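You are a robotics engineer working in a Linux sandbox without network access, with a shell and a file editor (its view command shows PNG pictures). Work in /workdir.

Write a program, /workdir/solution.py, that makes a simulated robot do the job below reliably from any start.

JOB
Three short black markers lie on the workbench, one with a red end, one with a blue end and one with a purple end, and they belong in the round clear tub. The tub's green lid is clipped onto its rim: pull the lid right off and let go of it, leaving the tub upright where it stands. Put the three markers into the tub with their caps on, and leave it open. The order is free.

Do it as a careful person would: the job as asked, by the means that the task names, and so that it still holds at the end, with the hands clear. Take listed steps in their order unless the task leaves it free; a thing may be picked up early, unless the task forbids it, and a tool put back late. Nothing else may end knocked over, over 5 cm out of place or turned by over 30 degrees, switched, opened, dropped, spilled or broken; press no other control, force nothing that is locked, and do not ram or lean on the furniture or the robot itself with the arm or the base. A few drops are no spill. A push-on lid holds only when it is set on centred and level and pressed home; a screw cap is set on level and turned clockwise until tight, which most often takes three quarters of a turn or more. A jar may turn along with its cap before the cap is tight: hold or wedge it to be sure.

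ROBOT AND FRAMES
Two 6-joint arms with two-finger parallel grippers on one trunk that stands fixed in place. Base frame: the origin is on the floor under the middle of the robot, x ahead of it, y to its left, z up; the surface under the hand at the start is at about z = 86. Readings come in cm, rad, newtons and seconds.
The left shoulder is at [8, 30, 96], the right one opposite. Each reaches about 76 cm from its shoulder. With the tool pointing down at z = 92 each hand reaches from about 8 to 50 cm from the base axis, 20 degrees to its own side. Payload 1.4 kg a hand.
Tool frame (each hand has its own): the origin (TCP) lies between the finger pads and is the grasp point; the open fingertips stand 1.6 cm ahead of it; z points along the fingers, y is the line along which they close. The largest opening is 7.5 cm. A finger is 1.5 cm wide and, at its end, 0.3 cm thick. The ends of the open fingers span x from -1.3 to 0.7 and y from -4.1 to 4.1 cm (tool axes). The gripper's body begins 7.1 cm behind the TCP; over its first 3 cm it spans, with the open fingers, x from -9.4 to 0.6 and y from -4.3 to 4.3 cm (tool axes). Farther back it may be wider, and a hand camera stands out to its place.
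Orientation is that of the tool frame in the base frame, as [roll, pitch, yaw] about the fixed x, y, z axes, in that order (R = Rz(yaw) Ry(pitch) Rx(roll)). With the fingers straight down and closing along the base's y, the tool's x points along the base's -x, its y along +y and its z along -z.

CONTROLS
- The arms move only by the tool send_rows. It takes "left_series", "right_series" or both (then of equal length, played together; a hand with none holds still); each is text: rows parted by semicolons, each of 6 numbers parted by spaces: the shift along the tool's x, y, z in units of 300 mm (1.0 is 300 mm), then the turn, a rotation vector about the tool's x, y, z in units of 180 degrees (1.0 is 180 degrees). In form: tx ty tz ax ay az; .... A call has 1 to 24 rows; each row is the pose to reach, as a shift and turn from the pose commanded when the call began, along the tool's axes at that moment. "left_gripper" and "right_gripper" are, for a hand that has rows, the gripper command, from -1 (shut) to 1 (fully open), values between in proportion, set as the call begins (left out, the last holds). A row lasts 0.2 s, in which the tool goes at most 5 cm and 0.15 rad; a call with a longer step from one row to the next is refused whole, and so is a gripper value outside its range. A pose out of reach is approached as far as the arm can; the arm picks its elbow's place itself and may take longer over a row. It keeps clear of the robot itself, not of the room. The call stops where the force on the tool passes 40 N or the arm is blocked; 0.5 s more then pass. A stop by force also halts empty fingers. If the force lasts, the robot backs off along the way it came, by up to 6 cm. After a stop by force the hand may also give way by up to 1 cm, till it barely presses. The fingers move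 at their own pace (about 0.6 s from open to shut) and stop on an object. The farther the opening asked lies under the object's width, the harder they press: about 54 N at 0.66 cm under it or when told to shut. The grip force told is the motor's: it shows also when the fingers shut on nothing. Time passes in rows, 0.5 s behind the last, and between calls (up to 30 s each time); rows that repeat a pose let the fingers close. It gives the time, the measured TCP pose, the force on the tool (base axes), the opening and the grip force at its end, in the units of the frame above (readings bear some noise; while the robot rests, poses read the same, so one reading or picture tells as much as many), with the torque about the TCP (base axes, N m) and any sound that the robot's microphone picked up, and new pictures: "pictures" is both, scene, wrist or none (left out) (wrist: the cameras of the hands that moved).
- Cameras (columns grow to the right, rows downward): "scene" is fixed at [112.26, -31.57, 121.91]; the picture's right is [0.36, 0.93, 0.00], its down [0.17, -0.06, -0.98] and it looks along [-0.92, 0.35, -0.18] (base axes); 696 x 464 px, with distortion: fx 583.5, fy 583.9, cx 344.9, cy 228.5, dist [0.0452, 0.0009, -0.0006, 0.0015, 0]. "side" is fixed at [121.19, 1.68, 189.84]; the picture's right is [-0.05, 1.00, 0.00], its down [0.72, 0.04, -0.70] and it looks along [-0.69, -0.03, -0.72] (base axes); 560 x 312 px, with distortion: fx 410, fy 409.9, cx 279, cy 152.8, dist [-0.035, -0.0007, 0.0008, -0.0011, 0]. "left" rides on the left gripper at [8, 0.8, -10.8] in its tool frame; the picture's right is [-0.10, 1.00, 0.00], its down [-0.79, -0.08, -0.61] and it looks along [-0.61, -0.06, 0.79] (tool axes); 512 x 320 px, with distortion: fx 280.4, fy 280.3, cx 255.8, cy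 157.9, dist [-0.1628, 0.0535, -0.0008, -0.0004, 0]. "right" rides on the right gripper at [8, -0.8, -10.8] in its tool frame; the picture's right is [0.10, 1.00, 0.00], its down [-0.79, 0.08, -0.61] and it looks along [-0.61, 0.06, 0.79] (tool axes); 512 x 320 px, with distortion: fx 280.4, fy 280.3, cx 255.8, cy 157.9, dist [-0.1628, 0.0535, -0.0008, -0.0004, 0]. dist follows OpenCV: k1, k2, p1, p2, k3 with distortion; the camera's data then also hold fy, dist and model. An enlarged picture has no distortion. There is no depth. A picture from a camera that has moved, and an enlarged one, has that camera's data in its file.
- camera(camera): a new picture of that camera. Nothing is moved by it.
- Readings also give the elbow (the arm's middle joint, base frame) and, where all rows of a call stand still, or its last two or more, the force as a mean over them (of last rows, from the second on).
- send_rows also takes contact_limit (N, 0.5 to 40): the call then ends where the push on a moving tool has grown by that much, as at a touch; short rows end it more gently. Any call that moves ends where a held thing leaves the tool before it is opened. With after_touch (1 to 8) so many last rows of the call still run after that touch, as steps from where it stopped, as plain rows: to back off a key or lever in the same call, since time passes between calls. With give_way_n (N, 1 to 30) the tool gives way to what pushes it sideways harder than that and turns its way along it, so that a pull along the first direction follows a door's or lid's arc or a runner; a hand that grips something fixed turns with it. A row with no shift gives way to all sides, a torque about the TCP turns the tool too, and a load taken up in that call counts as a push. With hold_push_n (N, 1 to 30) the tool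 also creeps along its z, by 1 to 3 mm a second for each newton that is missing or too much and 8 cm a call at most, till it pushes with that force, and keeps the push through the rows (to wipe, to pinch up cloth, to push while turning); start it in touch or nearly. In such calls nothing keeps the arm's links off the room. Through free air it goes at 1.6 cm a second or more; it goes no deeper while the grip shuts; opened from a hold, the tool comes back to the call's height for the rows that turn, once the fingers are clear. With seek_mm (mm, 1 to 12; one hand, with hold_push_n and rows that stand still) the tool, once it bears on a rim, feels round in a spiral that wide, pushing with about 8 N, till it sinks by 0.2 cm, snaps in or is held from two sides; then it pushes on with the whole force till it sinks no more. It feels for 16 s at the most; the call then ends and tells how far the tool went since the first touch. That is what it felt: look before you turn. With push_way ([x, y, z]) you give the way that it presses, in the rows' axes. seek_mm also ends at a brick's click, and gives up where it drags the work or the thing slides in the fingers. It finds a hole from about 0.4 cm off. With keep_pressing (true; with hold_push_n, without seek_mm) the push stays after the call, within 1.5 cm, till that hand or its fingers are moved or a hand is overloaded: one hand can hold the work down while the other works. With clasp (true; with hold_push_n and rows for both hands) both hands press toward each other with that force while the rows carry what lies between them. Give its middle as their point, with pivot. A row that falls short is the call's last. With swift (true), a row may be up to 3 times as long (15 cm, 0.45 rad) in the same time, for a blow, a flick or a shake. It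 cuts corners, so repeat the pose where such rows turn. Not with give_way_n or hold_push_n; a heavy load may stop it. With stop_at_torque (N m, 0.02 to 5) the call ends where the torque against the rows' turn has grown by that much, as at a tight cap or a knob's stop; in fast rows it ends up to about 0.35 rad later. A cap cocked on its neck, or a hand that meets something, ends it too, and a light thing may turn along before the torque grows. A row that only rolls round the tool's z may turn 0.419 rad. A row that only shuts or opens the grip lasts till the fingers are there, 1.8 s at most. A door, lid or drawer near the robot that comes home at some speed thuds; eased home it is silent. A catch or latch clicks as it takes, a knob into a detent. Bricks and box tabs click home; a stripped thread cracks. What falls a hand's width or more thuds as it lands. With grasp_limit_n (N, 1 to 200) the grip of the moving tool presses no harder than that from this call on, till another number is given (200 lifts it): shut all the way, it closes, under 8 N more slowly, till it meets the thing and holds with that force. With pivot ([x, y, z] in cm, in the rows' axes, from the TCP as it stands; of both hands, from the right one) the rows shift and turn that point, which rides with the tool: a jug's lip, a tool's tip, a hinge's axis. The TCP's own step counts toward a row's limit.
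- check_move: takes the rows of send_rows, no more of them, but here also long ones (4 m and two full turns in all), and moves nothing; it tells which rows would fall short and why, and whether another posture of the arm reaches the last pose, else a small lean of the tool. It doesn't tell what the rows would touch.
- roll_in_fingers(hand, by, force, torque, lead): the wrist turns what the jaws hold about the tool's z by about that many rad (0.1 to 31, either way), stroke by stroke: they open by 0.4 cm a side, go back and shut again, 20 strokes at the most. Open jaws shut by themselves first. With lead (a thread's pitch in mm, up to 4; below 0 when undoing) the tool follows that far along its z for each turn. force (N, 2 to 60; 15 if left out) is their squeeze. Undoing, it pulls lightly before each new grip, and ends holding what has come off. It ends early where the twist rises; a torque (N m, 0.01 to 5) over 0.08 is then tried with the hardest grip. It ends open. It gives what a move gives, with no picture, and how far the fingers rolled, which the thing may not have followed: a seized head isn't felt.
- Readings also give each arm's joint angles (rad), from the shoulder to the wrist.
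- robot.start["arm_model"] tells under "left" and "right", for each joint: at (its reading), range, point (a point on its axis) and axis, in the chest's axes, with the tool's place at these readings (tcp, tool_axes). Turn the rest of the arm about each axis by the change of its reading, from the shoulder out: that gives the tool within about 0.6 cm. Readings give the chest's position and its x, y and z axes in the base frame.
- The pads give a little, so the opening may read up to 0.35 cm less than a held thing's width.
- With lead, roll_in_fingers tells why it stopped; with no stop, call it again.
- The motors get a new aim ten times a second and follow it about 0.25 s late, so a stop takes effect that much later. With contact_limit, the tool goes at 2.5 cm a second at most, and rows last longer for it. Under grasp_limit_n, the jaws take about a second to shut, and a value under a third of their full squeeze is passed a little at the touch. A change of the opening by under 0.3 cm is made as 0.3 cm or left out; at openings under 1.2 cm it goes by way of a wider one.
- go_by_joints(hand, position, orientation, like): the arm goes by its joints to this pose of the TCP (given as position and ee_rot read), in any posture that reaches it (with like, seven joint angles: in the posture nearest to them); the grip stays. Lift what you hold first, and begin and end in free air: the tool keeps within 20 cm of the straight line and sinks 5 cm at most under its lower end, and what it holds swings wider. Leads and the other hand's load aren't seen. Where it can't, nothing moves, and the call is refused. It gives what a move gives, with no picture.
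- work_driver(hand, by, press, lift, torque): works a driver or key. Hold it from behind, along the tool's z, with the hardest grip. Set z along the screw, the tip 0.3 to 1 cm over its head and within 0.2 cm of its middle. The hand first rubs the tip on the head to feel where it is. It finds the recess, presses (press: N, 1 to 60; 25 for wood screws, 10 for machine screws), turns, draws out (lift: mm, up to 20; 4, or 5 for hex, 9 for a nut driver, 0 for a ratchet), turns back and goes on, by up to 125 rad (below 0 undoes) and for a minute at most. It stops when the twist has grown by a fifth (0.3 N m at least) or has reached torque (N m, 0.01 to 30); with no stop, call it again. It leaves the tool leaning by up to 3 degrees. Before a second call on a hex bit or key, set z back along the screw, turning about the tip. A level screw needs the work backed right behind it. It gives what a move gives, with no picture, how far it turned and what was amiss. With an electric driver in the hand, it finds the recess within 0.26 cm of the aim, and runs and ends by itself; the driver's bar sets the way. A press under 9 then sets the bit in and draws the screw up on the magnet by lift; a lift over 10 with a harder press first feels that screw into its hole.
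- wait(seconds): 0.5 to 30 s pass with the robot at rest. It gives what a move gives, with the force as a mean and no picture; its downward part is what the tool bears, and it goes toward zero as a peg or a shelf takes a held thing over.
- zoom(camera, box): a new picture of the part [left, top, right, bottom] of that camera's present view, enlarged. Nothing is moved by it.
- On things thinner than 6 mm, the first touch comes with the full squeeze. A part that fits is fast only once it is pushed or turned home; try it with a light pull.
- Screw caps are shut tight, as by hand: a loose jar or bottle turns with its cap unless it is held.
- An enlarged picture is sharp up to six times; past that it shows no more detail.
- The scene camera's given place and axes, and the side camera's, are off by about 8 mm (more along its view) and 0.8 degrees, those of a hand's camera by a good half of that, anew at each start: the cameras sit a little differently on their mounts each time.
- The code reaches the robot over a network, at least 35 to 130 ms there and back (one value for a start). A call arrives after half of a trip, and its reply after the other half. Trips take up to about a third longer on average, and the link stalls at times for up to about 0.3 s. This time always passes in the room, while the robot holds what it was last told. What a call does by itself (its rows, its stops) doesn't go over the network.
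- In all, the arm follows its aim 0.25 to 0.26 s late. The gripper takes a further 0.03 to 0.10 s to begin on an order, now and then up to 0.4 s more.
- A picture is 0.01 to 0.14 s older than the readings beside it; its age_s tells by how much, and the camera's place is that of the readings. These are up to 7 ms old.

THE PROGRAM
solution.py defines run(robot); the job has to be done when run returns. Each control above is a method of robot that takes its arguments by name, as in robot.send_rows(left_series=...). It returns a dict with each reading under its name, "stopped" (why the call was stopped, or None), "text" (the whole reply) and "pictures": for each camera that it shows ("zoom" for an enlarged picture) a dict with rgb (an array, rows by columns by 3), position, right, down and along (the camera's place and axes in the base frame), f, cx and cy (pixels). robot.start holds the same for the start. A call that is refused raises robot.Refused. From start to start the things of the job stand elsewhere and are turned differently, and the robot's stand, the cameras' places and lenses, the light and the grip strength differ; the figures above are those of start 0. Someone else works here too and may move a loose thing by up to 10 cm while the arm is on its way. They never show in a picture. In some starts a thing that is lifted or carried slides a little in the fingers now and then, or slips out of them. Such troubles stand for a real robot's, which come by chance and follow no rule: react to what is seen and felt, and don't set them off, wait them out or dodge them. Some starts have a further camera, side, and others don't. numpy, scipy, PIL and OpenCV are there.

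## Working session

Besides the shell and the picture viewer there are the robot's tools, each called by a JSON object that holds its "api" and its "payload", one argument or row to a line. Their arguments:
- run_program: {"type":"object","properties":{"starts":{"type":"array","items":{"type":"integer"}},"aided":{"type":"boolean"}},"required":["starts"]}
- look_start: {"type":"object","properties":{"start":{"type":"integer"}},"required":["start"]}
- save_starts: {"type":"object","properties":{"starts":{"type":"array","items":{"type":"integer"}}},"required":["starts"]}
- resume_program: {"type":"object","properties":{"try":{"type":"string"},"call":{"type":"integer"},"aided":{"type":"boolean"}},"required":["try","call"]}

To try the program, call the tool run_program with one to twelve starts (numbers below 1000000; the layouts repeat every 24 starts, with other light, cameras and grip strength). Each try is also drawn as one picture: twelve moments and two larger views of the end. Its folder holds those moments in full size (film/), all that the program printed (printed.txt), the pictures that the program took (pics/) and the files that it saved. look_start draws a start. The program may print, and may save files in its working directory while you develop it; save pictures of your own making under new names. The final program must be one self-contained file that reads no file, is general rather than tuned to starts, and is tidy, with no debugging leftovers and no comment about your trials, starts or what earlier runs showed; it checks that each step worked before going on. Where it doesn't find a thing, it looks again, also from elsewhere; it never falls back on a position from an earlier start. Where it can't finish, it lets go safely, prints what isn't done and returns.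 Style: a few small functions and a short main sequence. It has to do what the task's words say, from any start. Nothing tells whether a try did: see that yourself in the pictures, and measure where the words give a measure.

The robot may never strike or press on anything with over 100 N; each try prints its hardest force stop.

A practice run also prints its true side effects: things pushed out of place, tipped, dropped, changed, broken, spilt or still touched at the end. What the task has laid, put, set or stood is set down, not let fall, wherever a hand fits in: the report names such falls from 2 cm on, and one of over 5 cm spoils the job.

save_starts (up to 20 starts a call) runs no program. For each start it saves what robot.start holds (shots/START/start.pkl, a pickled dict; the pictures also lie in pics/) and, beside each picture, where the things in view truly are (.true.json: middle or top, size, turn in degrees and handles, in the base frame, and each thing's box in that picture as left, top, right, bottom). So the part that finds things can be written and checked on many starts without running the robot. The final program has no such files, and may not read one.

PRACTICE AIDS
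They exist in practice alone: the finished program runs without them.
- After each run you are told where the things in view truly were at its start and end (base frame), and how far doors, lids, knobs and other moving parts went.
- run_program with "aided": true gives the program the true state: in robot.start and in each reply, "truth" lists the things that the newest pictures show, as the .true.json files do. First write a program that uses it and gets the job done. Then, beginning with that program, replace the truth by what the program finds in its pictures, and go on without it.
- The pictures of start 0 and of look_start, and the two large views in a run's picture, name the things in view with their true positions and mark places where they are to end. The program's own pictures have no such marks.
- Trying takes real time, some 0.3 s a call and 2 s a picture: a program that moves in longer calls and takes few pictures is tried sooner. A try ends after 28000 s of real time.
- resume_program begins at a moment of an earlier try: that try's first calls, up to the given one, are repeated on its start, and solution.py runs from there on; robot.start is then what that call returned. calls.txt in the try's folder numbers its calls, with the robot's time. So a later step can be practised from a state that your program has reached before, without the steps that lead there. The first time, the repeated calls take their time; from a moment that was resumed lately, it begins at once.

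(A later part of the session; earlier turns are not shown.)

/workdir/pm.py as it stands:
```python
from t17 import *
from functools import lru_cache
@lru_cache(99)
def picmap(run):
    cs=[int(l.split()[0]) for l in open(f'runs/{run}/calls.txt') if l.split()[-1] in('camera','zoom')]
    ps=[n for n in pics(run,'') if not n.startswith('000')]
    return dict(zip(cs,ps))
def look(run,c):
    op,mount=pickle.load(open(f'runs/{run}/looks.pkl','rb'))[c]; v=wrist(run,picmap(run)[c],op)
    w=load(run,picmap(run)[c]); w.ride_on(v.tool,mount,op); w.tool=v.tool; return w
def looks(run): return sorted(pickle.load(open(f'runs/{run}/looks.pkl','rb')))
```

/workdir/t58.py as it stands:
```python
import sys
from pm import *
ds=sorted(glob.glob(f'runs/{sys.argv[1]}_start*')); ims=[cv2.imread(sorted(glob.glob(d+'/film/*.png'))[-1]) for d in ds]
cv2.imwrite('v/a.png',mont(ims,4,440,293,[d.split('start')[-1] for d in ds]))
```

View /workdir/v/a.png

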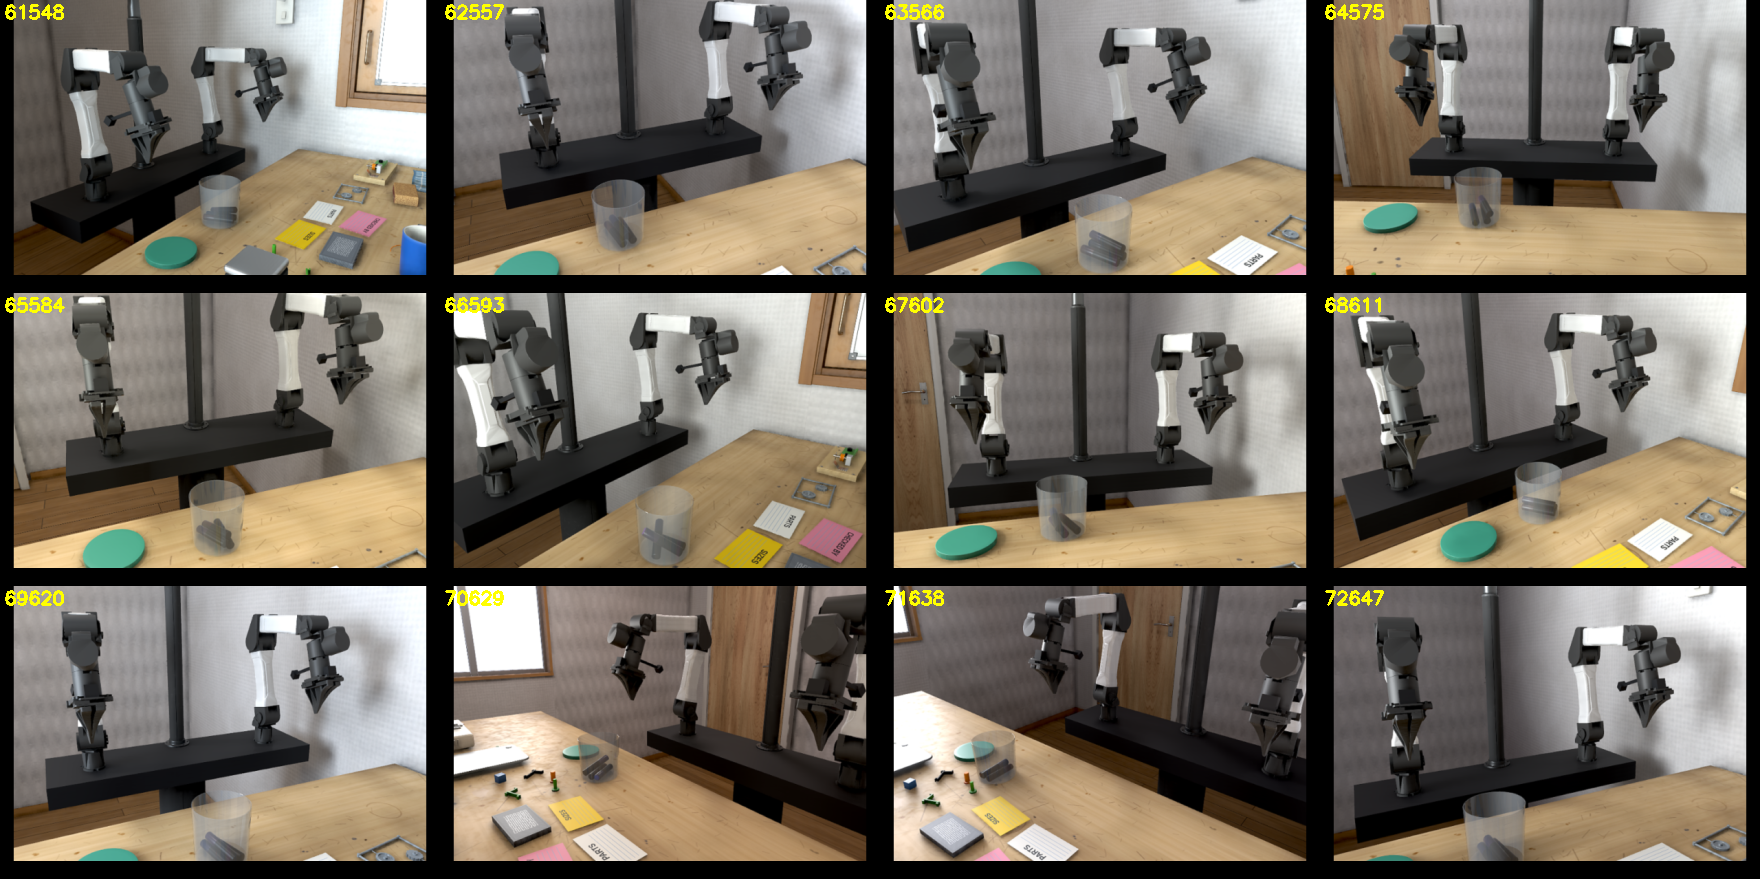

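{"api": "run_program", "payload": {
  "starts": [73656,74665,75674,76683,77692,78701,79710,80719,81728,82737,83746,84755]
}}

```text
start 73656: the program ran to its end; ended at 335 s after 176 calls; force stops 0; side effects: none; picture: runs/057_start73656/film.png
truly, at the start (base frame, cm): parts tub middle [50.1, -11.9, 91.5], turned 95.0 degrees; mini marker middle [47.3, 0.0, 86.9], turned -90.0 degrees; mini marker middle [53.3, 6.0, 86.9], turned -90.0 degrees; mini marker middle [47.3, 13.0, 86.9], turned -90.0 degrees; marker cap middle [44.3, 13.0, 86.9], turned -90.0 degrees; parts tub lid middle [50.1, -11.9, 96.7], turned 95.0 degrees; thick printed peg middle [65.5, -29.5, 87.5], turned -90.0 degrees; marker cap middle [50.3, 6.0, 86.9], turned -90.0 degrees; printed peg middle [67.0, -24.5, 87.5], turned -90.0 degrees; printed hook middle [68.1, -36.6, 86.4], turned -140.0 degrees; marker cap middle [44.3, 0.0, 86.9], turned -90.0 degrees; model kit runner middle [71.0, 21.0, 86.3], turned -84.0 degrees; index card middle [68.0, -11.5, 86.1], turned -94.0 degrees; printed hook middle [75.1, -27.9, 86.4], turned -65.0 degrees; printed test cube middle [76.0, -38.5, 87.0], turned -75.0 degrees; index card middle [68.5, 3.5, 86.1], turned -87.0 degrees
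truly, at the end (base frame, cm): parts tub middle [51.0, -10.9, 91.5], turned 98.0 degrees; mini marker middle [50.7, -9.5, 87.2], turned 114.0 degrees; mini marker middle [52.1, -11.7, 87.2], turned -55.0 degrees; mini marker middle [51.1, -10.8, 88.3], turned -65.0 degrees; parts tub lid middle [47.4, -28.7, 86.5], turned 77.0 degrees; marker cap middle [48.6, -12.2, 87.9], turned -65.0 degrees; marker cap middle [49.6, -13.5, 87.2], turned -55.0 degrees; marker cap middle [48.0, -10.7, 87.2], turned 114.0 degrees; thick printed peg middle [65.5, -29.5, 87.5], turned -90.0 degrees; printed peg middle [67.0, -24.5, 87.5], turned -90.0 degrees; printed hook middle [68.1, -36.6, 86.4], turned -140.0 degrees; bent steel tab middle [72.2, 37.0, 88.7], turned to 40.0 degrees (shut -20.0, open 70.0); model kit runner middle [71.0, 21.0, 86.3], turned -84.0 degrees; model gear middle [72.5, 24.2, 86.3], turned -84.0 degrees; model wheel middle [69.7, 18.3, 86.3], turned -84.0 degrees; printed roller middle [72.8, 41.4, 89.5], turned -90.0 degrees
truly, parts that move: bent steel tab turns from -20 (shut) to 70 (open) degrees: 40 at the start, 40 to 40 on the way, 40 at the end; bench scale tare button slides from 0 (shut) to 2 (open) mm: -0 at the start, -0 to -0 on the way, -0 at the end
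done

start 74665: the program ran to its end; ended at 319 s after 175 calls; force stops 0; side effects: none; picture: runs/057_start74665/film.png
truly, at the start (base frame, cm): parts tub middle [49.6, -17.3, 91.5], turned 46.0 degrees; mini marker middle [42.3, 0.0, 86.9], turned -90.0 degrees; mini marker middle [48.3, 6.0, 86.9], turned -90.0 degrees; mini marker middle [42.3, 13.0, 86.9], turned -90.0 degrees; marker cap middle [39.3, 13.0, 86.9], turned -90.0 degrees; parts tub lid middle [49.6, -17.3, 96.7], turned 46.0 degrees; thick printed peg middle [60.5, -29.5, 87.5], turned -90.0 degrees; printed peg middle [62.0, -24.5, 87.5], turned -90.0 degrees; printed hook middle [63.1, -36.6, 86.4], turned -140.0 degrees; marker cap middle [45.3, 6.0, 86.9], turned -90.0 degrees; model gear middle [67.5, 24.2, 86.3], turned -84.0 degrees; model kit runner middle [66.0, 21.0, 86.3], turned -84.0 degrees; model wheel middle [64.7, 18.3, 86.3], turned -84.0 degrees; index card middle [63.0, -11.5, 86.1], turned -94.0 degrees; marker cap middle [39.3, 0.0, 86.9], turned -90.0 degrees; printed hook middle [70.1, -27.9, 86.4], turned -65.0 degrees
truly, at the end (base frame, cm): parts tub middle [50.9, -16.2, 91.5], turned 38.0 degrees; mini marker middle [51.1, -15.7, 87.3], turned -78.0 degrees; mini marker middle [51.5, -17.4, 87.3], turned 102.0 degrees; mini marker middle [49.6, -14.8, 88.6], turned -27.0 degrees; parts tub lid middle [48.2, -33.6, 86.5], turned 12.0 degrees; marker cap middle [48.0, -17.0, 89.7], turned -27.0 degrees; marker cap middle [48.6, -18.0, 87.3], turned 102.0 degrees; marker cap middle [48.2, -16.3, 87.3], turned -78.0 degrees; thick printed peg middle [60.5, -29.5, 87.5], turned -90.0 degrees; printed peg middle [62.0, -24.5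, 87.5], turned -90.0 degrees; printed hook middle [63.1, -36.6, 86.4], turned -140.0 degrees; split pin middle [66.0, 41.4, 89.6], turned -90.0 degrees; bent steel tab middle [67.2, 37.0, 88.7], turned to 40.0 degrees (shut -20.0, open 70.0); printed roller middle [67.8, 41.4, 89.5], turned -90.0 degrees; model kit runner middle [66.0, 21.0, 86.3], turned -84.0 degrees; model gear middle [67.5, 24.2, 86.3], turned -84.0 degrees
truly, parts that move: slotted bracket slides from -5 (shut) to 5 (open) mm: 0 at the start, 0 to 0 on the way, 0 at the end; big socket screw turns from 0 (shut) to 200 (open) degrees: 0 at the start, 0 to 0 on the way, 0 at the end; bent steel tab turns from -20 (shut) to 70 (open) degrees: 40 at the start, 40 to 40 on the way, 40 at the end; bench scale tare button slides from 0 (shut) to 2 (open) mm: -0 at the start, -0 to -0 on the way, -0 at the end
done

start 75674: the program ran to its end; ended at 318 s after 176 calls; force stops 0; side effects: none; picture: runs/057_start75674/film.png
truly, at the start (base frame, cm): parts tub middle [44.8, -25.5, 91.5], turned 134.0 degrees; mini marker middle [42.3, 0.0, 86.9], turned -90.0 degrees; mini marker middle [48.3, 6.0, 86.9], turned -90.0 degrees; mini marker middle [42.3, 13.0, 86.9], turned -90.0 degrees; marker cap middle [39.3, 13.0, 86.9], turned -90.0 degrees; parts tub lid middle [44.8, -25.5, 96.7], turned 134.0 degrees; marker cap middle [45.3, 6.0, 86.9], turned -90.0 degrees; thick printed peg middle [60.5, -29.5, 87.5], turned -90.0 degrees; printed hook middle [63.1, -36.6, 86.4], turned -140.0 degrees; model kit runner middle [66.0, 21.0, 86.3], turned -84.0 degrees; model gear middle [67.5, 24.2, 86.3], turned -84.0 degrees; model wheel middle [64.7, 18.3, 86.3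], turned -84.0 degrees; bent steel tab middle [67.2, 37.0, 88.7], turned to 40.0 degrees (shut -20.0, open 70.0); printed peg middle [62.0, -24.5, 87.5], turned -90.0 degrees; marker cap middle [39.3, 0.0, 86.9], turned -90.0 degrees; bench scale tare button middle [62.9, -60.5, 87.9], slid to -0.0 (shut 0.0, open 0.2)
truly, at the end (base frame, cm): parts tub middle [46.0, -24.1, 91.5], turned 134.0 degrees; mini marker middle [46.6, -25.4, 87.3], turned -78.0 degrees; mini marker middle [46.2, -23.7, 87.3], turned -78.0 degrees; mini marker middle [46.0, -22.3, 88.4], turned -160.0 degrees; marker cap middle [43.7, -25.9, 87.3], turned -78.0 degrees; marker cap middle [43.3, -24.3, 87.3], turned -78.0 degrees; parts tub lid middle [42.6, -41.8, 86.5], turned 120.0 degrees; marker cap middle [48.8, -23.0, 89.3], turned -160.0 degrees; thick printed peg middle [60.5, -29.5, 87.5], turned -90.0 degrees; printed peg middle [62.0, -24.5, 87.5], turned -90.0 degrees; printed hook middle [63.1, -36.6, 86.4], turned -140.0 degrees; bent steel tab middle [67.2, 37.0, 88.7], turned to 40.0 degrees (shut -20.0, open 70.0); printed roller middle [67.8, 41.4, 89.5], turned -90.0 degrees; model kit runner middle [66.0, 21.0, 86.3], turned -84.0 degrees; model gear middle [67.5, 24.2, 86.3], turned -84.0 degrees; model wheel middle [64.7, 18.3, 86.3], turned -84.0 degrees
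truly, parts that move: bent steel tab turns from -20 (shut) to 70 (open) degrees: 40 at the start, 40 to 40 on the way, 40 at the end; bench scale tare button slides from 0 (shut) to 2 (open) mm: -0 at the start, -0 to -0 on the way, -0 at the end; slotted bracket slides from -5 (shut) to 5 (open) mm: 0 at the start, 0 to 0 on the way, 0 at the end
done

start 76683: the program ran to its end; ended at 524 s after 259 calls; force stops 0; side effects: none; picture: runs/057_start76683/film.png
truly, at the start (base frame, cm): parts tub middle [59.6, -9.5, 91.5], turned -7.0 degrees; mini marker middle [52.3, 0.0, 86.9], turned -90.0 degrees; mini marker middle [58.3, 6.0, 86.9], turned -90.0 degrees; mini marker middle [52.3, 13.0, 86.9], turned -90.0 degrees; marker cap middle [49.3, 13.0, 86.9], turned -90.0 degrees; marker cap middle [55.3, 6.0, 86.9], turned -90.0 degrees; parts tub lid middle [59.6, -9.5, 96.7], turned -7.0 degrees; thick printed peg middle [70.5, -29.5, 87.5], turned -90.0 degrees; marker cap middle [49.3, 0.0, 86.9], turned -90.0 degrees; printed peg middle [72.0, -24.5, 87.5], turned -90.0 degrees; printed hook middle [73.1, -36.6, 86.4], turned -140.0 degrees; model kit runner middle [76.0, 21.0, 86.3], turned -84.0 degrees; model wheel middle [74.7, 18.3, 86.3], turned -84.0 degrees; model gear middle [77.5, 24.2, 86.3], turned -84.0 degrees; index card middle [73.0, -11.5, 86.1], turned -94.0 degrees; printed roller middle [77.8, 41.4, 89.5], turned -90.0 degrees
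truly, at the end (base frame, cm): parts tub middle [60.2, -9.0, 91.5], turned -7.0 degrees; mini marker middle [61.4, -9.8, 87.2], turned -48.0 degrees; mini marker middle [60.6, -7.4, 88.2], turned 92.0 degrees; mini marker middle [60.3, -9.2, 89.3], turned -141.0 degrees; parts tub lid middle [56.8, -27.3, 86.5], turned -25.0 degrees; marker cap middle [59.2, -11.8, 87.2], turned -48.0 degrees; marker cap middle [57.7, -7.4, 87.6], turned 92.0 degrees; marker cap middle [61.8, -11.6, 88.5], turned -141.0 degrees; thick printed peg middle [70.5, -29.5, 87.5], turned -90.0 degrees; printed peg middle [72.0, -24.5, 87.5], turned -90.0 degrees
truly, parts that move: bent steel tab turns from -20 (shut) to 70 (open) degrees: 40 at the start, 40 to 40 on the way, 40 at the end
done

start 77692: the program ran to its end; ended at 326 s after 176 calls; force stops 0; side effects: none; picture: runs/057_start77692/film.png
truly, at the start (base frame, cm): parts tub middle [46.2, -24.9, 91.5], turned 1.0 degrees; mini marker middle [47.3, 0.0, 86.9], turned -90.0 degrees; mini marker middle [53.3, 6.0, 86.9], turned -90.0 degrees; mini marker middle [47.3, 13.0, 86.9], turned -90.0 degrees; marker cap middle [44.3, 13.0, 86.9], turned -90.0 degrees; parts tub lid middle [46.2, -24.9, 96.7], turned 1.0 degrees; marker cap middle [50.3, 6.0, 86.9], turned -90.0 degrees; marker cap middle [44.3, 0.0, 86.9], turned -90.0 degrees; model kit runner middle [71.0, 21.0, 86.3], turned -84.0 degrees; model gear middle [72.5, 24.2, 86.3], turned -84.0 degrees; model wheel middle [69.7, 18.3, 86.3], turned -84.0 degrees; bent steel tab middle [72.2, 37.0, 88.7], turned to 40.0 degrees (shut -20.0, open 70.0); thick printed peg middle [65.5, -29.5, 87.5], turned -90.0 degrees;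 printed roller middle [72.8, 41.4, 89.5], turned -90.0 degrees; printed peg middle [67.0, -24.5, 87.5], turned -90.0 degrees; printed hook middle [68.1, -36.6, 86.4], turned -140.0 degrees
truly, at the end (base frame, cm): parts tub middle [47.0, -24.2, 91.5], turned -2.0 degrees; mini marker middle [47.1, -22.9, 87.2], turned -79.0 degrees; mini marker middle [47.5, -24.3, 88.1], turned -85.0 degrees; mini marker middle [47.2, -25.7, 87.2], turned 86.0 degrees; marker cap middle [44.6, -24.5, 88.7], turned -85.0 degrees; marker cap middle [44.2, -25.5, 87.2], turned 86.0 degrees; marker cap middle [44.2, -23.4, 87.2], turned -79.0 degrees; parts tub lid middle [50.4, -42.7, 86.5], turned -22.0 degrees; thick printed peg middle [65.5, -29.5, 87.5], turned -90.0 degrees; printed peg middle [67.0, -24.5, 87.5], turned -90.0 degrees; printed hook middle [68.1, -36.6, 86.4], turned -140.0 degrees; bent steel tab middle [72.2, 37.0, 88.7], turned to 40.0 degrees (shut -20.0, open 70.0)
truly, parts that move: bent steel tab turns from -20 (shut) to 70 (open) degrees: 40 at the start, 40 to 40 on the way, 40 at the end; slotted bracket slides from -5 (shut) to 5 (open) mm: 0 at the start, 0 to 0 on the way, 0 at the end; bench scale tare button slides from 0 (shut) to 2 (open) mm: -0 at the start, -0 to -0 on the way, -0 at the end
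done

start 78701: the program ran to its end; ended at 471 s after 246 calls; force stops 0; side effects: none; picture: runs/057_start78701/film.png
truly, at the start (base frame, cm): parts tub middle [56.7, -11.8, 91.5], turned -57.0 degrees; mini marker middle [52.3, 0.0, 86.9], turned -90.0 degrees; mini marker middle [58.3, 6.0, 86.9], turned -90.0 degrees; mini marker middle [52.3, 13.0, 86.9], turned -90.0 degrees; marker cap middle [49.3, 13.0, 86.9], turned -90.0 degrees; parts tub lid middle [56.7, -11.8, 96.7], turned -57.0 degrees; marker cap middle [55.3, 6.0, 86.9], turned -90.0 degrees; thick printed peg middle [70.5, -29.5, 87.5], turned -90.0 degrees; marker cap middle [49.3, 0.0, 86.9], turned -90.0 degrees; printed peg middle [72.0, -24.5, 87.5], turned -90.0 degrees; printed hook middle [73.1, -36.6, 86.4], turned -140.0 degrees; model kit runner middle [76.0, 21.0, 86.3], turned -84.0 degrees; model wheel middle [74.7, 18.3, 86.3], turned -84.0 degrees; model gear middle [77.5, 24.2, 86.3], turned -84.0 degrees; index card middle [73.0, -11.5, 86.1], turned -94.0 degrees; printed roller middle [77.8, 41.4, 89.5], turned -90.0 degrees
truly, at the end (base frame, cm): parts tub middle [57.6, -10.9, 91.5], turned -51.0 degrees; mini marker middle [57.1, -9.5, 87.2], turned -60.0 degrees; mini marker middle [58.4, -12.1, 87.2], turned 113.0 degrees; mini marker middle [57.8, -10.9, 88.1], turned -62.0 degrees; parts tub lid middle [54.5, -29.6, 86.5], turned -72.0 degrees; marker cap middle [55.1, -12.2, 88.4], turned -62.0 degrees; marker cap middle [55.7, -13.3, 87.2], turned 113.0 degrees; marker cap middle [54.6, -11.0, 87.2], turned -60.0 degrees; thick printed peg middle [70.5, -29.5, 87.5], turned -90.0 degrees; printed peg middle [72.0, -24.5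, 87.5], turned -90.0 degrees
truly, parts that move: bent steel tab turns from -20 (shut) to 70 (open) degrees: 40 at the start, 40 to 40 on the way, 40 at the end
done

start 79710: the program ran to its end; ended at 303 s after 165 calls; force stops 0; side effects: none; picture: runs/057_start79710/film.png
truly, at the start (base frame, cm): parts tub middle [47.8, -9.0, 91.5], turned 95.0 degrees; mini marker middle [42.3, 0.0, 86.9], turned -90.0 degrees; mini marker middle [48.3, 6.0, 86.9], turned -90.0 degrees; mini marker middle [42.3, 13.0, 86.9], turned -90.0 degrees; marker cap middle [39.3, 13.0, 86.9], turned -90.0 degrees; thick printed peg middle [60.5, -29.5, 87.5], turned -90.0 degrees; printed peg middle [62.0, -24.5, 87.5], turned -90.0 degrees; parts tub lid middle [47.8, -9.0, 96.7], turned 95.0 degrees; printed hook middle [63.1, -36.6, 86.4], turned -140.0 degrees; marker cap middle [45.3, 6.0, 86.9], turned -90.0 degrees; model gear middle [67.5, 24.2, 86.3], turned -84.0 degrees; model kit runner middle [66.0, 21.0, 86.3], turned -84.0 degrees; model wheel middle [64.7, 18.3, 86.3], turned -84.0 degrees; bent steel tab middle [67.2, 37.0, 88.7], turned to 40.0 degrees (shut -20.0, open 70.0); index card middle [63.0, -11.5, 86.1], turned -94.0 degrees; marker cap middle [39.3, 0.0, 86.9], turned -90.0 degrees
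truly, at the end (base frame, cm): parts tub middle [48.2, -8.2, 91.5], turned 101.0 degrees; mini marker middle [48.1, -8.3, 88.1], turned -69.0 degrees; mini marker middle [48.1, -6.7, 87.2], turned -69.0 degrees; mini marker middle [49.1, -9.4, 87.2], turned 113.0 degrees; parts tub lid middle [44.6, -27.5, 86.5], turned 76.0 degrees; marker cap middle [45.3, -9.4, 88.1], turned -69.0 degrees; marker cap middle [46.3, -10.6, 87.2], turned 113.0 degrees; marker cap middle [45.3, -7.8, 87.2], turned -69.0 degrees; thick printed peg middle [60.5, -29.5, 87.5], turned -90.0 degrees; printed peg middle [62.0, -24.5, 87.5], turned -90.0 degrees; printed hook middle [63.1, -36.6, 86.4], turned -140.0 degrees; split pin middle [66.0, 41.4, 89.6], turned -90.0 degrees; bent steel tab middle [67.2, 37.0, 88.7], turned to 40.0 degrees (shut -20.0, open 70.0); printed roller middle [67.8, 41.4, 89.5], turned -90.0 degrees; model kit runner middle [66.0, 21.0, 86.3], turned -84.0 degrees; model gear middle [67.5, 24.2, 86.3], turned -84.0 degrees
truly, parts that move: bent steel tab turns from -20 (shut) to 70 (open) degrees: 40 at the start, 40 to 40 on the way, 40 at the end
done

start 80719: the program ran to its end; ended at 339 s after 184 calls; force stops 0; side effects: none; picture: runs/057_start80719/film.png
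truly, at the start (base frame, cm): parts tub middle [57.0, -20.2, 91.5], turned -86.0 degrees; mini marker middle [47.3, -5.0, 86.9], turned -90.0 degrees; mini marker middle [53.3, 1.0, 86.9], turned -90.0 degrees; mini marker middle [47.3, 8.0, 86.9], turned -90.0 degrees; parts tub lid middle [57.0, -20.2, 96.7], turned -86.0 degrees; marker cap middle [44.3, 8.0, 86.9], turned -90.0 degrees; marker cap middle [44.3, -5.0, 86.9], turned -90.0 degrees; marker cap middle [50.3, 1.0, 86.9], turned -90.0 degrees; printed hook middle [68.1, -41.6, 86.4], turned -140.0 degrees; index card middle [68.0, -16.5, 86.1], turned -94.0 degrees; printed roller middle [72.8, 36.4, 89.5], turned -90.0 degrees; model gear middle [72.5, 19.2, 86.3], turned -84.0 degrees; model kit runner middle [71.0, 16.0, 86.3], turned -84.0 degrees; model wheel middle [69.7, 13.3, 86.3], turned -84.0 degrees; printed hook middle [75.1, -32.9, 86.4], turned -65.0 degrees; slotted bracket middle [73.2, 44.5, 88.2], slid to 0.0 (shut -0.5, open 0.5)
truly, at the end (base frame, cm): parts tub middle [58.0, -19.6, 91.5], turned -84.0 degrees; mini marker middle [59.0, -20.5, 87.2], turned -59.0 degrees; mini marker middle [57.8, -18.1, 87.3], turned 112.0 degrees; mini marker middle [58.1, -19.5, 88.2], turned -61.0 degrees; parts tub lid middle [55.8, -36.6, 86.5], turned -100.0 degrees; marker cap middle [55.5, -20.8, 88.0], turned -61.0 degrees; marker cap middle [55.0, -19.2, 87.3], turned 112.0 degrees; marker cap middle [56.5, -22.0, 87.2], turned -59.0 degrees; thick printed peg middle [65.5, -34.5, 87.5], turned -90.0 degrees; printed peg middle [67.0, -29.5, 87.5], turned -90.0 degrees; printed hook middle [68.1, -41.6, 86.4], turned -140.0 degrees; index card middle [68.0, -16.5, 86.1], turned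 -94.0 degrees; bent steel tab middle [72.2, 32.0, 88.7], turned to 40.0 degrees (shut -20.0, open 70.0); printed roller middle [72.8, 36.4, 89.5], turned -90.0 degrees
truly, parts that move: slotted bracket slides from -5 (shut) to 5 (open) mm: 0 at the start, 0 to 0 on the way, 0 at the end; bent steel tab turns from -20 (shut) to 70 (open) degrees: 40 at the start, 40 to 40 on the way, 40 at the end
done

start 81728: the program ran to its end; ended at 320 s after 176 calls; force stops 0; side effects: none; picture: runs/057_start81728/film.png
truly, at the start (base frame, cm): parts tub middle [52.9, -16.5, 91.5], turned 172.0 degrees; mini marker middle [47.3, 0.0, 86.9], turned -90.0 degrees; mini marker middle [53.3, 6.0, 86.9], turned -90.0 degrees; mini marker middle [47.3, 13.0, 86.9], turned -90.0 degrees; marker cap middle [44.3, 13.0, 86.9], turned -90.0 degrees; parts tub lid middle [52.9, -16.5, 96.7], turned 172.0 degrees; thick printed peg middle [65.5, -29.5, 87.5], turned -90.0 degrees; marker cap middle [50.3, 6.0, 86.9], turned -90.0 degrees; printed peg middle [67.0, -24.5, 87.5], turned -90.0 degrees; printed hook middle [68.1, -36.6, 86.4], turned -140.0 degrees; marker cap middle [44.3, 0.0, 86.9], turned -90.0 degrees; model kit runner middle [71.0, 21.0, 86.3], turned -84.0 degrees; model gear middle [72.5, 24.2, 86.3], turned -84.0 degrees; model wheel middle [69.7, 18.3, 86.3], turned -84.0 degrees; bent steel tab middle [72.2, 37.0, 88.7], turned to 40.0 degrees (shut -20.0, open 70.0); index card middle [68.0, -11.5, 86.1], turned -94.0 degrees
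truly, at the end (base frame, cm): parts tub middle [54.8, -15.4, 91.5], turned 175.0 degrees; mini marker middle [55.2, -14.9, 87.2], turned -72.0 degrees; mini marker middle [55.2, -17.0, 88.0], turned -91.0 degrees; mini marker middle [56.5, -15.5, 89.1], turned -164.0 degrees; parts tub lid middle [51.4, -33.3, 86.5], turned 149.0 degrees; marker cap middle [52.3, -16.9, 88.6], turned -91.0 degrees; marker cap middle [52.4, -15.8, 87.2], turned -72.0 degrees; marker cap middle [56.0, -12.6, 88.6], turned -164.0 degrees; thick printed peg middle [65.5, -29.5, 87.5], turned -90.0 degrees; printed peg middle [67.0, -24.5, 87.5], turned -90.0 degrees; printed hook middle [68.1, -36.6, 86.4], turned -140.0 degrees; bent steel tab middle [72.2, 37.0, 88.7], turned to 40.0 degrees (shut -20.0, open 70.0)
truly, parts that move: bent steel tab turns from -20 (shut) to 70 (open) degrees: 40 at the start, 40 to 40 on the way, 40 at the end; bench scale tare button slides from 0 (shut) to 2 (open) mm: -0 at the start, -0 to -0 on the way, -0 at the end
done

start 82737: the program ran to its end; ended at 388 s after 201 calls; force stops 0; side effects: none; picture: runs/057_start82737/film.png
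truly, at the start (base frame, cm): parts tub middle [48.7, -8.3, 91.5], turned 53.0 degrees; mini marker middle [47.3, 5.0, 86.9], turned -90.0 degrees; mini marker middle [53.3, 11.0, 86.9], turned -90.0 degrees; mini marker middle [47.3, 18.0, 86.9], turned -90.0 degrees; marker cap middle [44.3, 18.0, 86.9], turned -90.0 degrees; marker cap middle [50.3, 11.0, 86.9], turned -90.0 degrees; parts tub lid middle [48.7, -8.3, 96.7], turned 53.0 degrees; marker cap middle [44.3, 5.0, 86.9], turned -90.0 degrees; model wheel middle [69.7, 23.3, 86.3], turned -84.0 degrees; model kit runner middle [71.0, 26.0, 86.3], turned -84.0 degrees; model gear middle [72.5, 29.2, 86.3], turned -84.0 degrees; bent steel tab middle [72.2, 42.0, 88.7], turned to 40.0 degrees (shut -20.0, open 70.0); index card middle [68.5, 8.5, 86.1], turned -87.0 degrees; index card middle [68.0, -6.5, 86.1], turned -94.0 degrees; printed roller middle [72.8, 46.4, 89.5], turned -90.0 degrees; bench scale tare button middle [67.9, -55.5, 87.9], slid to -0.0 (shut 0.0, open 0.2)
truly, at the end (base frame, cm): parts tub middle [49.0, -7.5, 91.5], turned 61.0 degrees; mini marker middle [49.5, -8.1, 87.2], turned -53.0 degrees; mini marker middle [48.5, -6.2, 87.2], turned 126.0 degrees; mini marker middle [48.8, -7.3, 88.5], turned -53.0 degrees; parts tub lid middle [47.2, -26.7, 86.5], turned 32.0 degrees; marker cap middle [46.4, -9.1, 88.5], turned -53.0 degrees; marker cap middle [47.1, -9.9, 87.2], turned -53.0 degrees; marker cap middle [46.0, -7.9, 87.2], turned 126.0 degrees; thick printed peg middle [65.5, -24.5, 87.5], turned -90.0 degrees; printed hook middle [68.1, -31.6, 86.4], turned -140.0 degrees; printed peg middle [67.0, -19.5, 87.5], turned -90.0 degrees; model wheel middle [69.7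, 23.3, 86.3], turned -84.0 degrees; model kit runner middle [71.0, 26.0, 86.3], turned -84.0 degrees; model gear middle [72.5, 29.2, 86.3], turned -84.0 degrees; bent steel tab middle [72.2, 42.0, 88.7], turned to 40.0 degrees (shut -20.0, open 70.0)
truly, parts that move: bent steel tab turns from -20 (shut) to 70 (open) degrees: 40 at the start, 40 to 40 on the way, 40 at the end; bench scale tare button slides from 0 (shut) to 2 (open) mm: -0 at the start, -0 to -0 on the way, -0 at the end
done

start 83746: the program ran to its end; ended at 311 s after 170 calls; force stops 0; side effects: none; picture: runs/057_start83746/film.png
truly, at the start (base frame, cm): parts tub middle [44.2, -10.6, 91.5], turned 87.0 degrees; mini marker middle [42.3, 0.0, 86.9], turned -90.0 degrees; mini marker middle [48.3, 6.0, 86.9], turned -90.0 degrees; mini marker middle [42.3, 13.0, 86.9], turned -90.0 degrees; marker cap middle [39.3, 13.0, 86.9], turned -90.0 degrees; thick printed peg middle [60.5, -29.5, 87.5], turned -90.0 degrees; parts tub lid middle [44.2, -10.6, 96.7], turned 87.0 degrees; printed peg middle [62.0, -24.5, 87.5], turned -90.0 degrees; printed hook middle [63.1, -36.6, 86.4], turned -140.0 degrees; marker cap middle [45.3, 6.0, 86.9], turned -90.0 degrees; model kit runner middle [66.0, 21.0, 86.3], turned -84.0 degrees; model gear middle [67.5, 24.2, 86.3], turned -84.0 degrees; model wheel middle [64.7, 18.3, 86.3], turned -84.0 degrees; marker cap middle [39.3, 0.0, 86.9], turned -90.0 degrees; index card middle [63.0, -11.5, 86.1], turned -94.0 degrees; printed roller middle [67.8, 41.4, 89.5], turned -90.0 degrees
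truly, at the end (base frame, cm): parts tub middle [44.5, -9.8, 91.5], turned 88.0 degrees; mini marker middle [44.4, -9.8, 88.2], turned -78.0 degrees; mini marker middle [45.3, -11.0, 87.2], turned -74.0 degrees; mini marker middle [44.7, -8.4, 87.2], turned -80.0 degrees; parts tub lid middle [43.5, -27.7, 86.5], turned 56.0 degrees; marker cap middle [42.4, -11.9, 87.2], turned -74.0 degrees; marker cap middle [41.5, -10.5, 87.9], turned -78.0 degrees; marker cap middle [41.7, -8.8, 87.2], turned -80.0 degrees; thick printed peg middle [60.5, -29.5, 87.5], turned -90.0 degrees; printed peg middle [62.0, -24.5, 87.5], turned -90.0 degrees; printed hook middle [63.1, -36.6, 86.4], turned -140.0 degrees; split pin middle [66.0, 41.4, 89.6], turned -90.0 degrees; bent steel tab middle [67.2, 37.0, 88.7], turned to 40.0 degrees (shut -20.0, open 70.0); printed roller middle [67.8, 41.4, 89.5], turned -90.0 degrees; model kit runner middle [66.0, 21.0, 86.3], turned -84.0 degrees; model gear middle [67.5, 24.2, 86.3], turned -84.0 degrees
truly, parts that move: slotted bracket slides from -5 (shut) to 5 (open) mm: 0 at the start, 0 to 0 on the way, 0 at the end; bent steel tab turns from -20 (shut) to 70 (open) degrees: 40 at the start, 40 to 40 on the way, 40 at the end
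done

start 84755: the program ran to its end; ended at 485 s after 254 calls; force stops 0; side effects: none; picture: runs/057_start84755/film.png
truly, at the start (base frame, cm): parts tub middle [50.1, -22.8, 91.5], turned -17.0 degrees; mini marker middle [52.3, 0.0, 86.9], turned -90.0 degrees; mini marker middle [58.3, 6.0, 86.9], turned -90.0 degrees; mini marker middle [52.3, 13.0, 86.9], turned -90.0 degrees; marker cap middle [49.3, 13.0, 86.9], turned -90.0 degrees; parts tub lid middle [50.1, -22.8, 96.7], turned -17.0 degrees; marker cap middle [55.3, 6.0, 86.9], turned -90.0 degrees; marker cap middle [49.3, 0.0, 86.9], turned -90.0 degrees; model kit runner middle [76.0, 21.0, 86.3], turned -84.0 degrees; model wheel middle [74.7, 18.3, 86.3], turned -84.0 degrees; model gear middle [77.5, 24.2, 86.3], turned -84.0 degrees; printed roller middle [77.8, 41.4, 89.5], turned -90.0 degrees; printed peg middle [72.0, -24.5, 87.5], turned -90.0 degrees; slotted bracket middle [78.2, 49.5, 88.2], slid to 0.0 (shut -0.5, open 0.5); index card middle [73.5, 3.5, 86.1], turned -87.0 degrees; big socket screw middle [77.8, 52.0, 88.8], turned to 0.0 degrees (shut 0.0, open 200.0)
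truly, at the end (base frame, cm): parts tub middle [50.7, -22.2, 91.5], turned -13.0 degrees; mini marker middle [51.1, -21.0, 87.2], turned -94.0 degrees; mini marker middle [51.2, -23.6, 87.2], turned -83.0 degrees; mini marker middle [50.9, -22.2, 88.3], turned -69.0 degrees; marker cap middle [48.2, -23.9, 87.2], turned -88.0 degrees; marker cap middle [48.0, -22.3, 87.9], turned -69.0 degrees; marker cap middle [48.1, -20.7, 87.2], turned -94.0 degrees; parts tub lid middle [53.2, -40.1, 86.5], turned -37.0 degrees; thick printed peg middle [70.5, -29.5, 87.5], turned -90.0 degrees; printed peg middle [72.0, -24.5, 87.5], turned -90.0 degrees
truly, parts that move: slotted bracket slides from -5 (shut) to 5 (open) mm: 0 at the start, 0 to 0 on the way, 0 at the end; big socket screw turns from 0 (shut) to 200 (open) degrees: 0 at the start, 0 to 0 on the way, 0 at the end; bench scale tare button slides from 0 (shut) to 2 (open) mm: -0 at the start, -0 to -0 on the way, -0 at the end; bent steel tab turns from -20 (shut) to 70 (open) degrees: 40 at the start, 40 to 40 on the way, 40 at the end
done
```

```bash
cd /workdir && python t58.py 057; cmp solution.py cand_055.py && echo "final file unchanged"; cat runs/05[57]_start*/printed.txt | sort | uniq -c
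```

```text
final file unchanged
     24 done
      1 setback: out of the right hand's reach
      3 setback: the marker is not where it was
```

View /workdir/v/a.png

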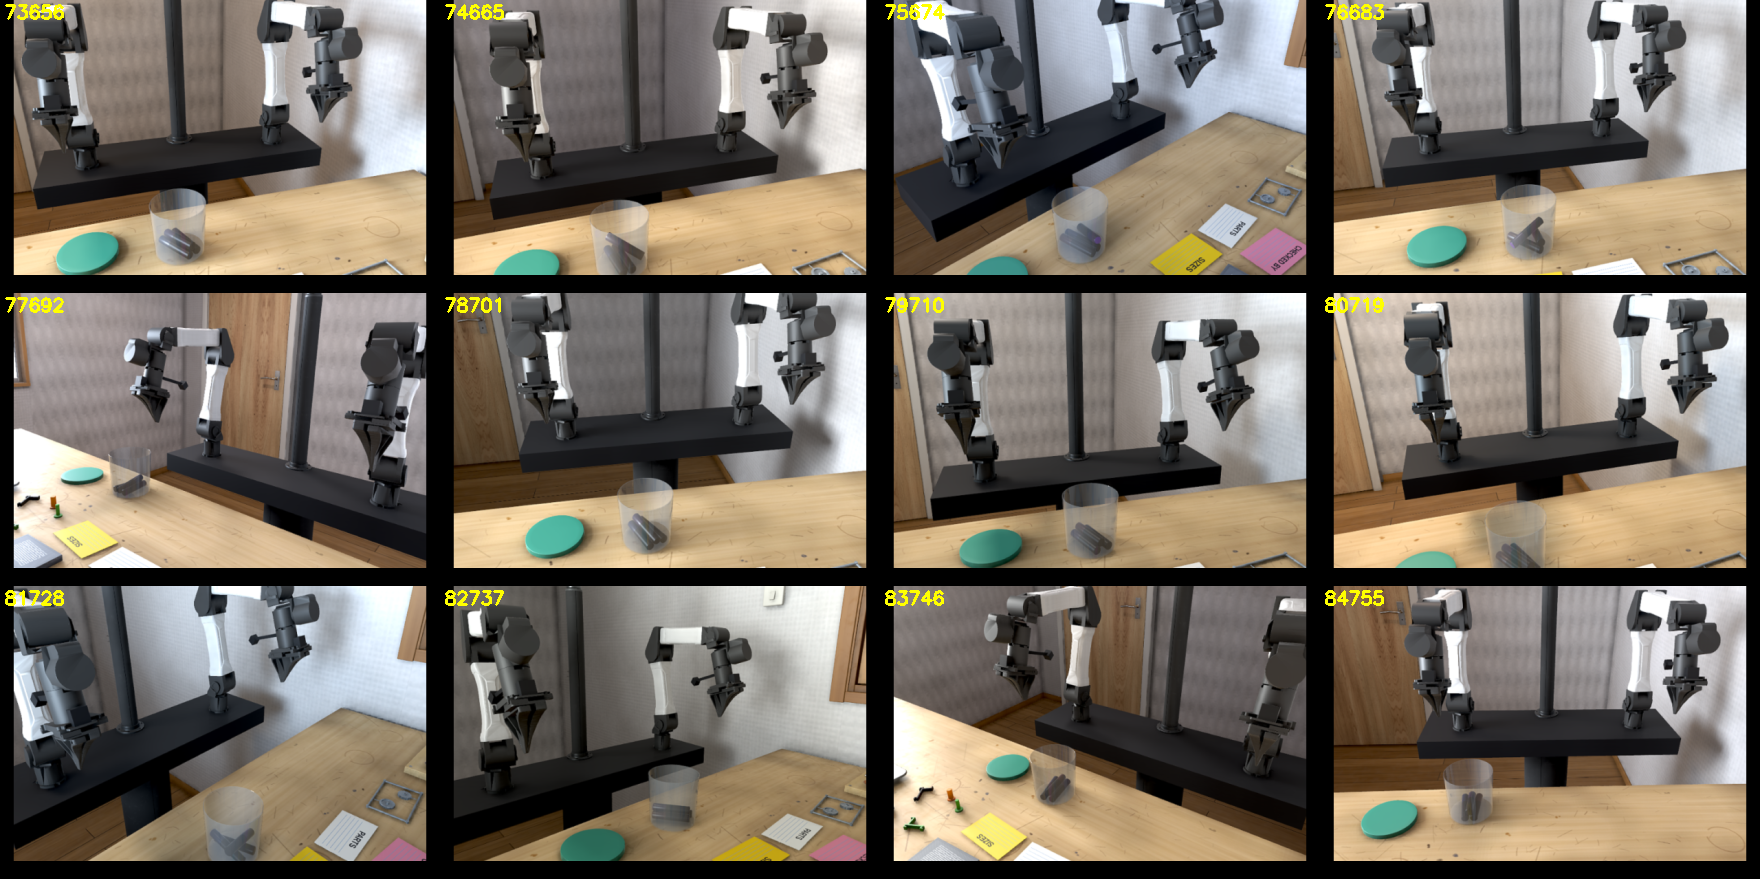

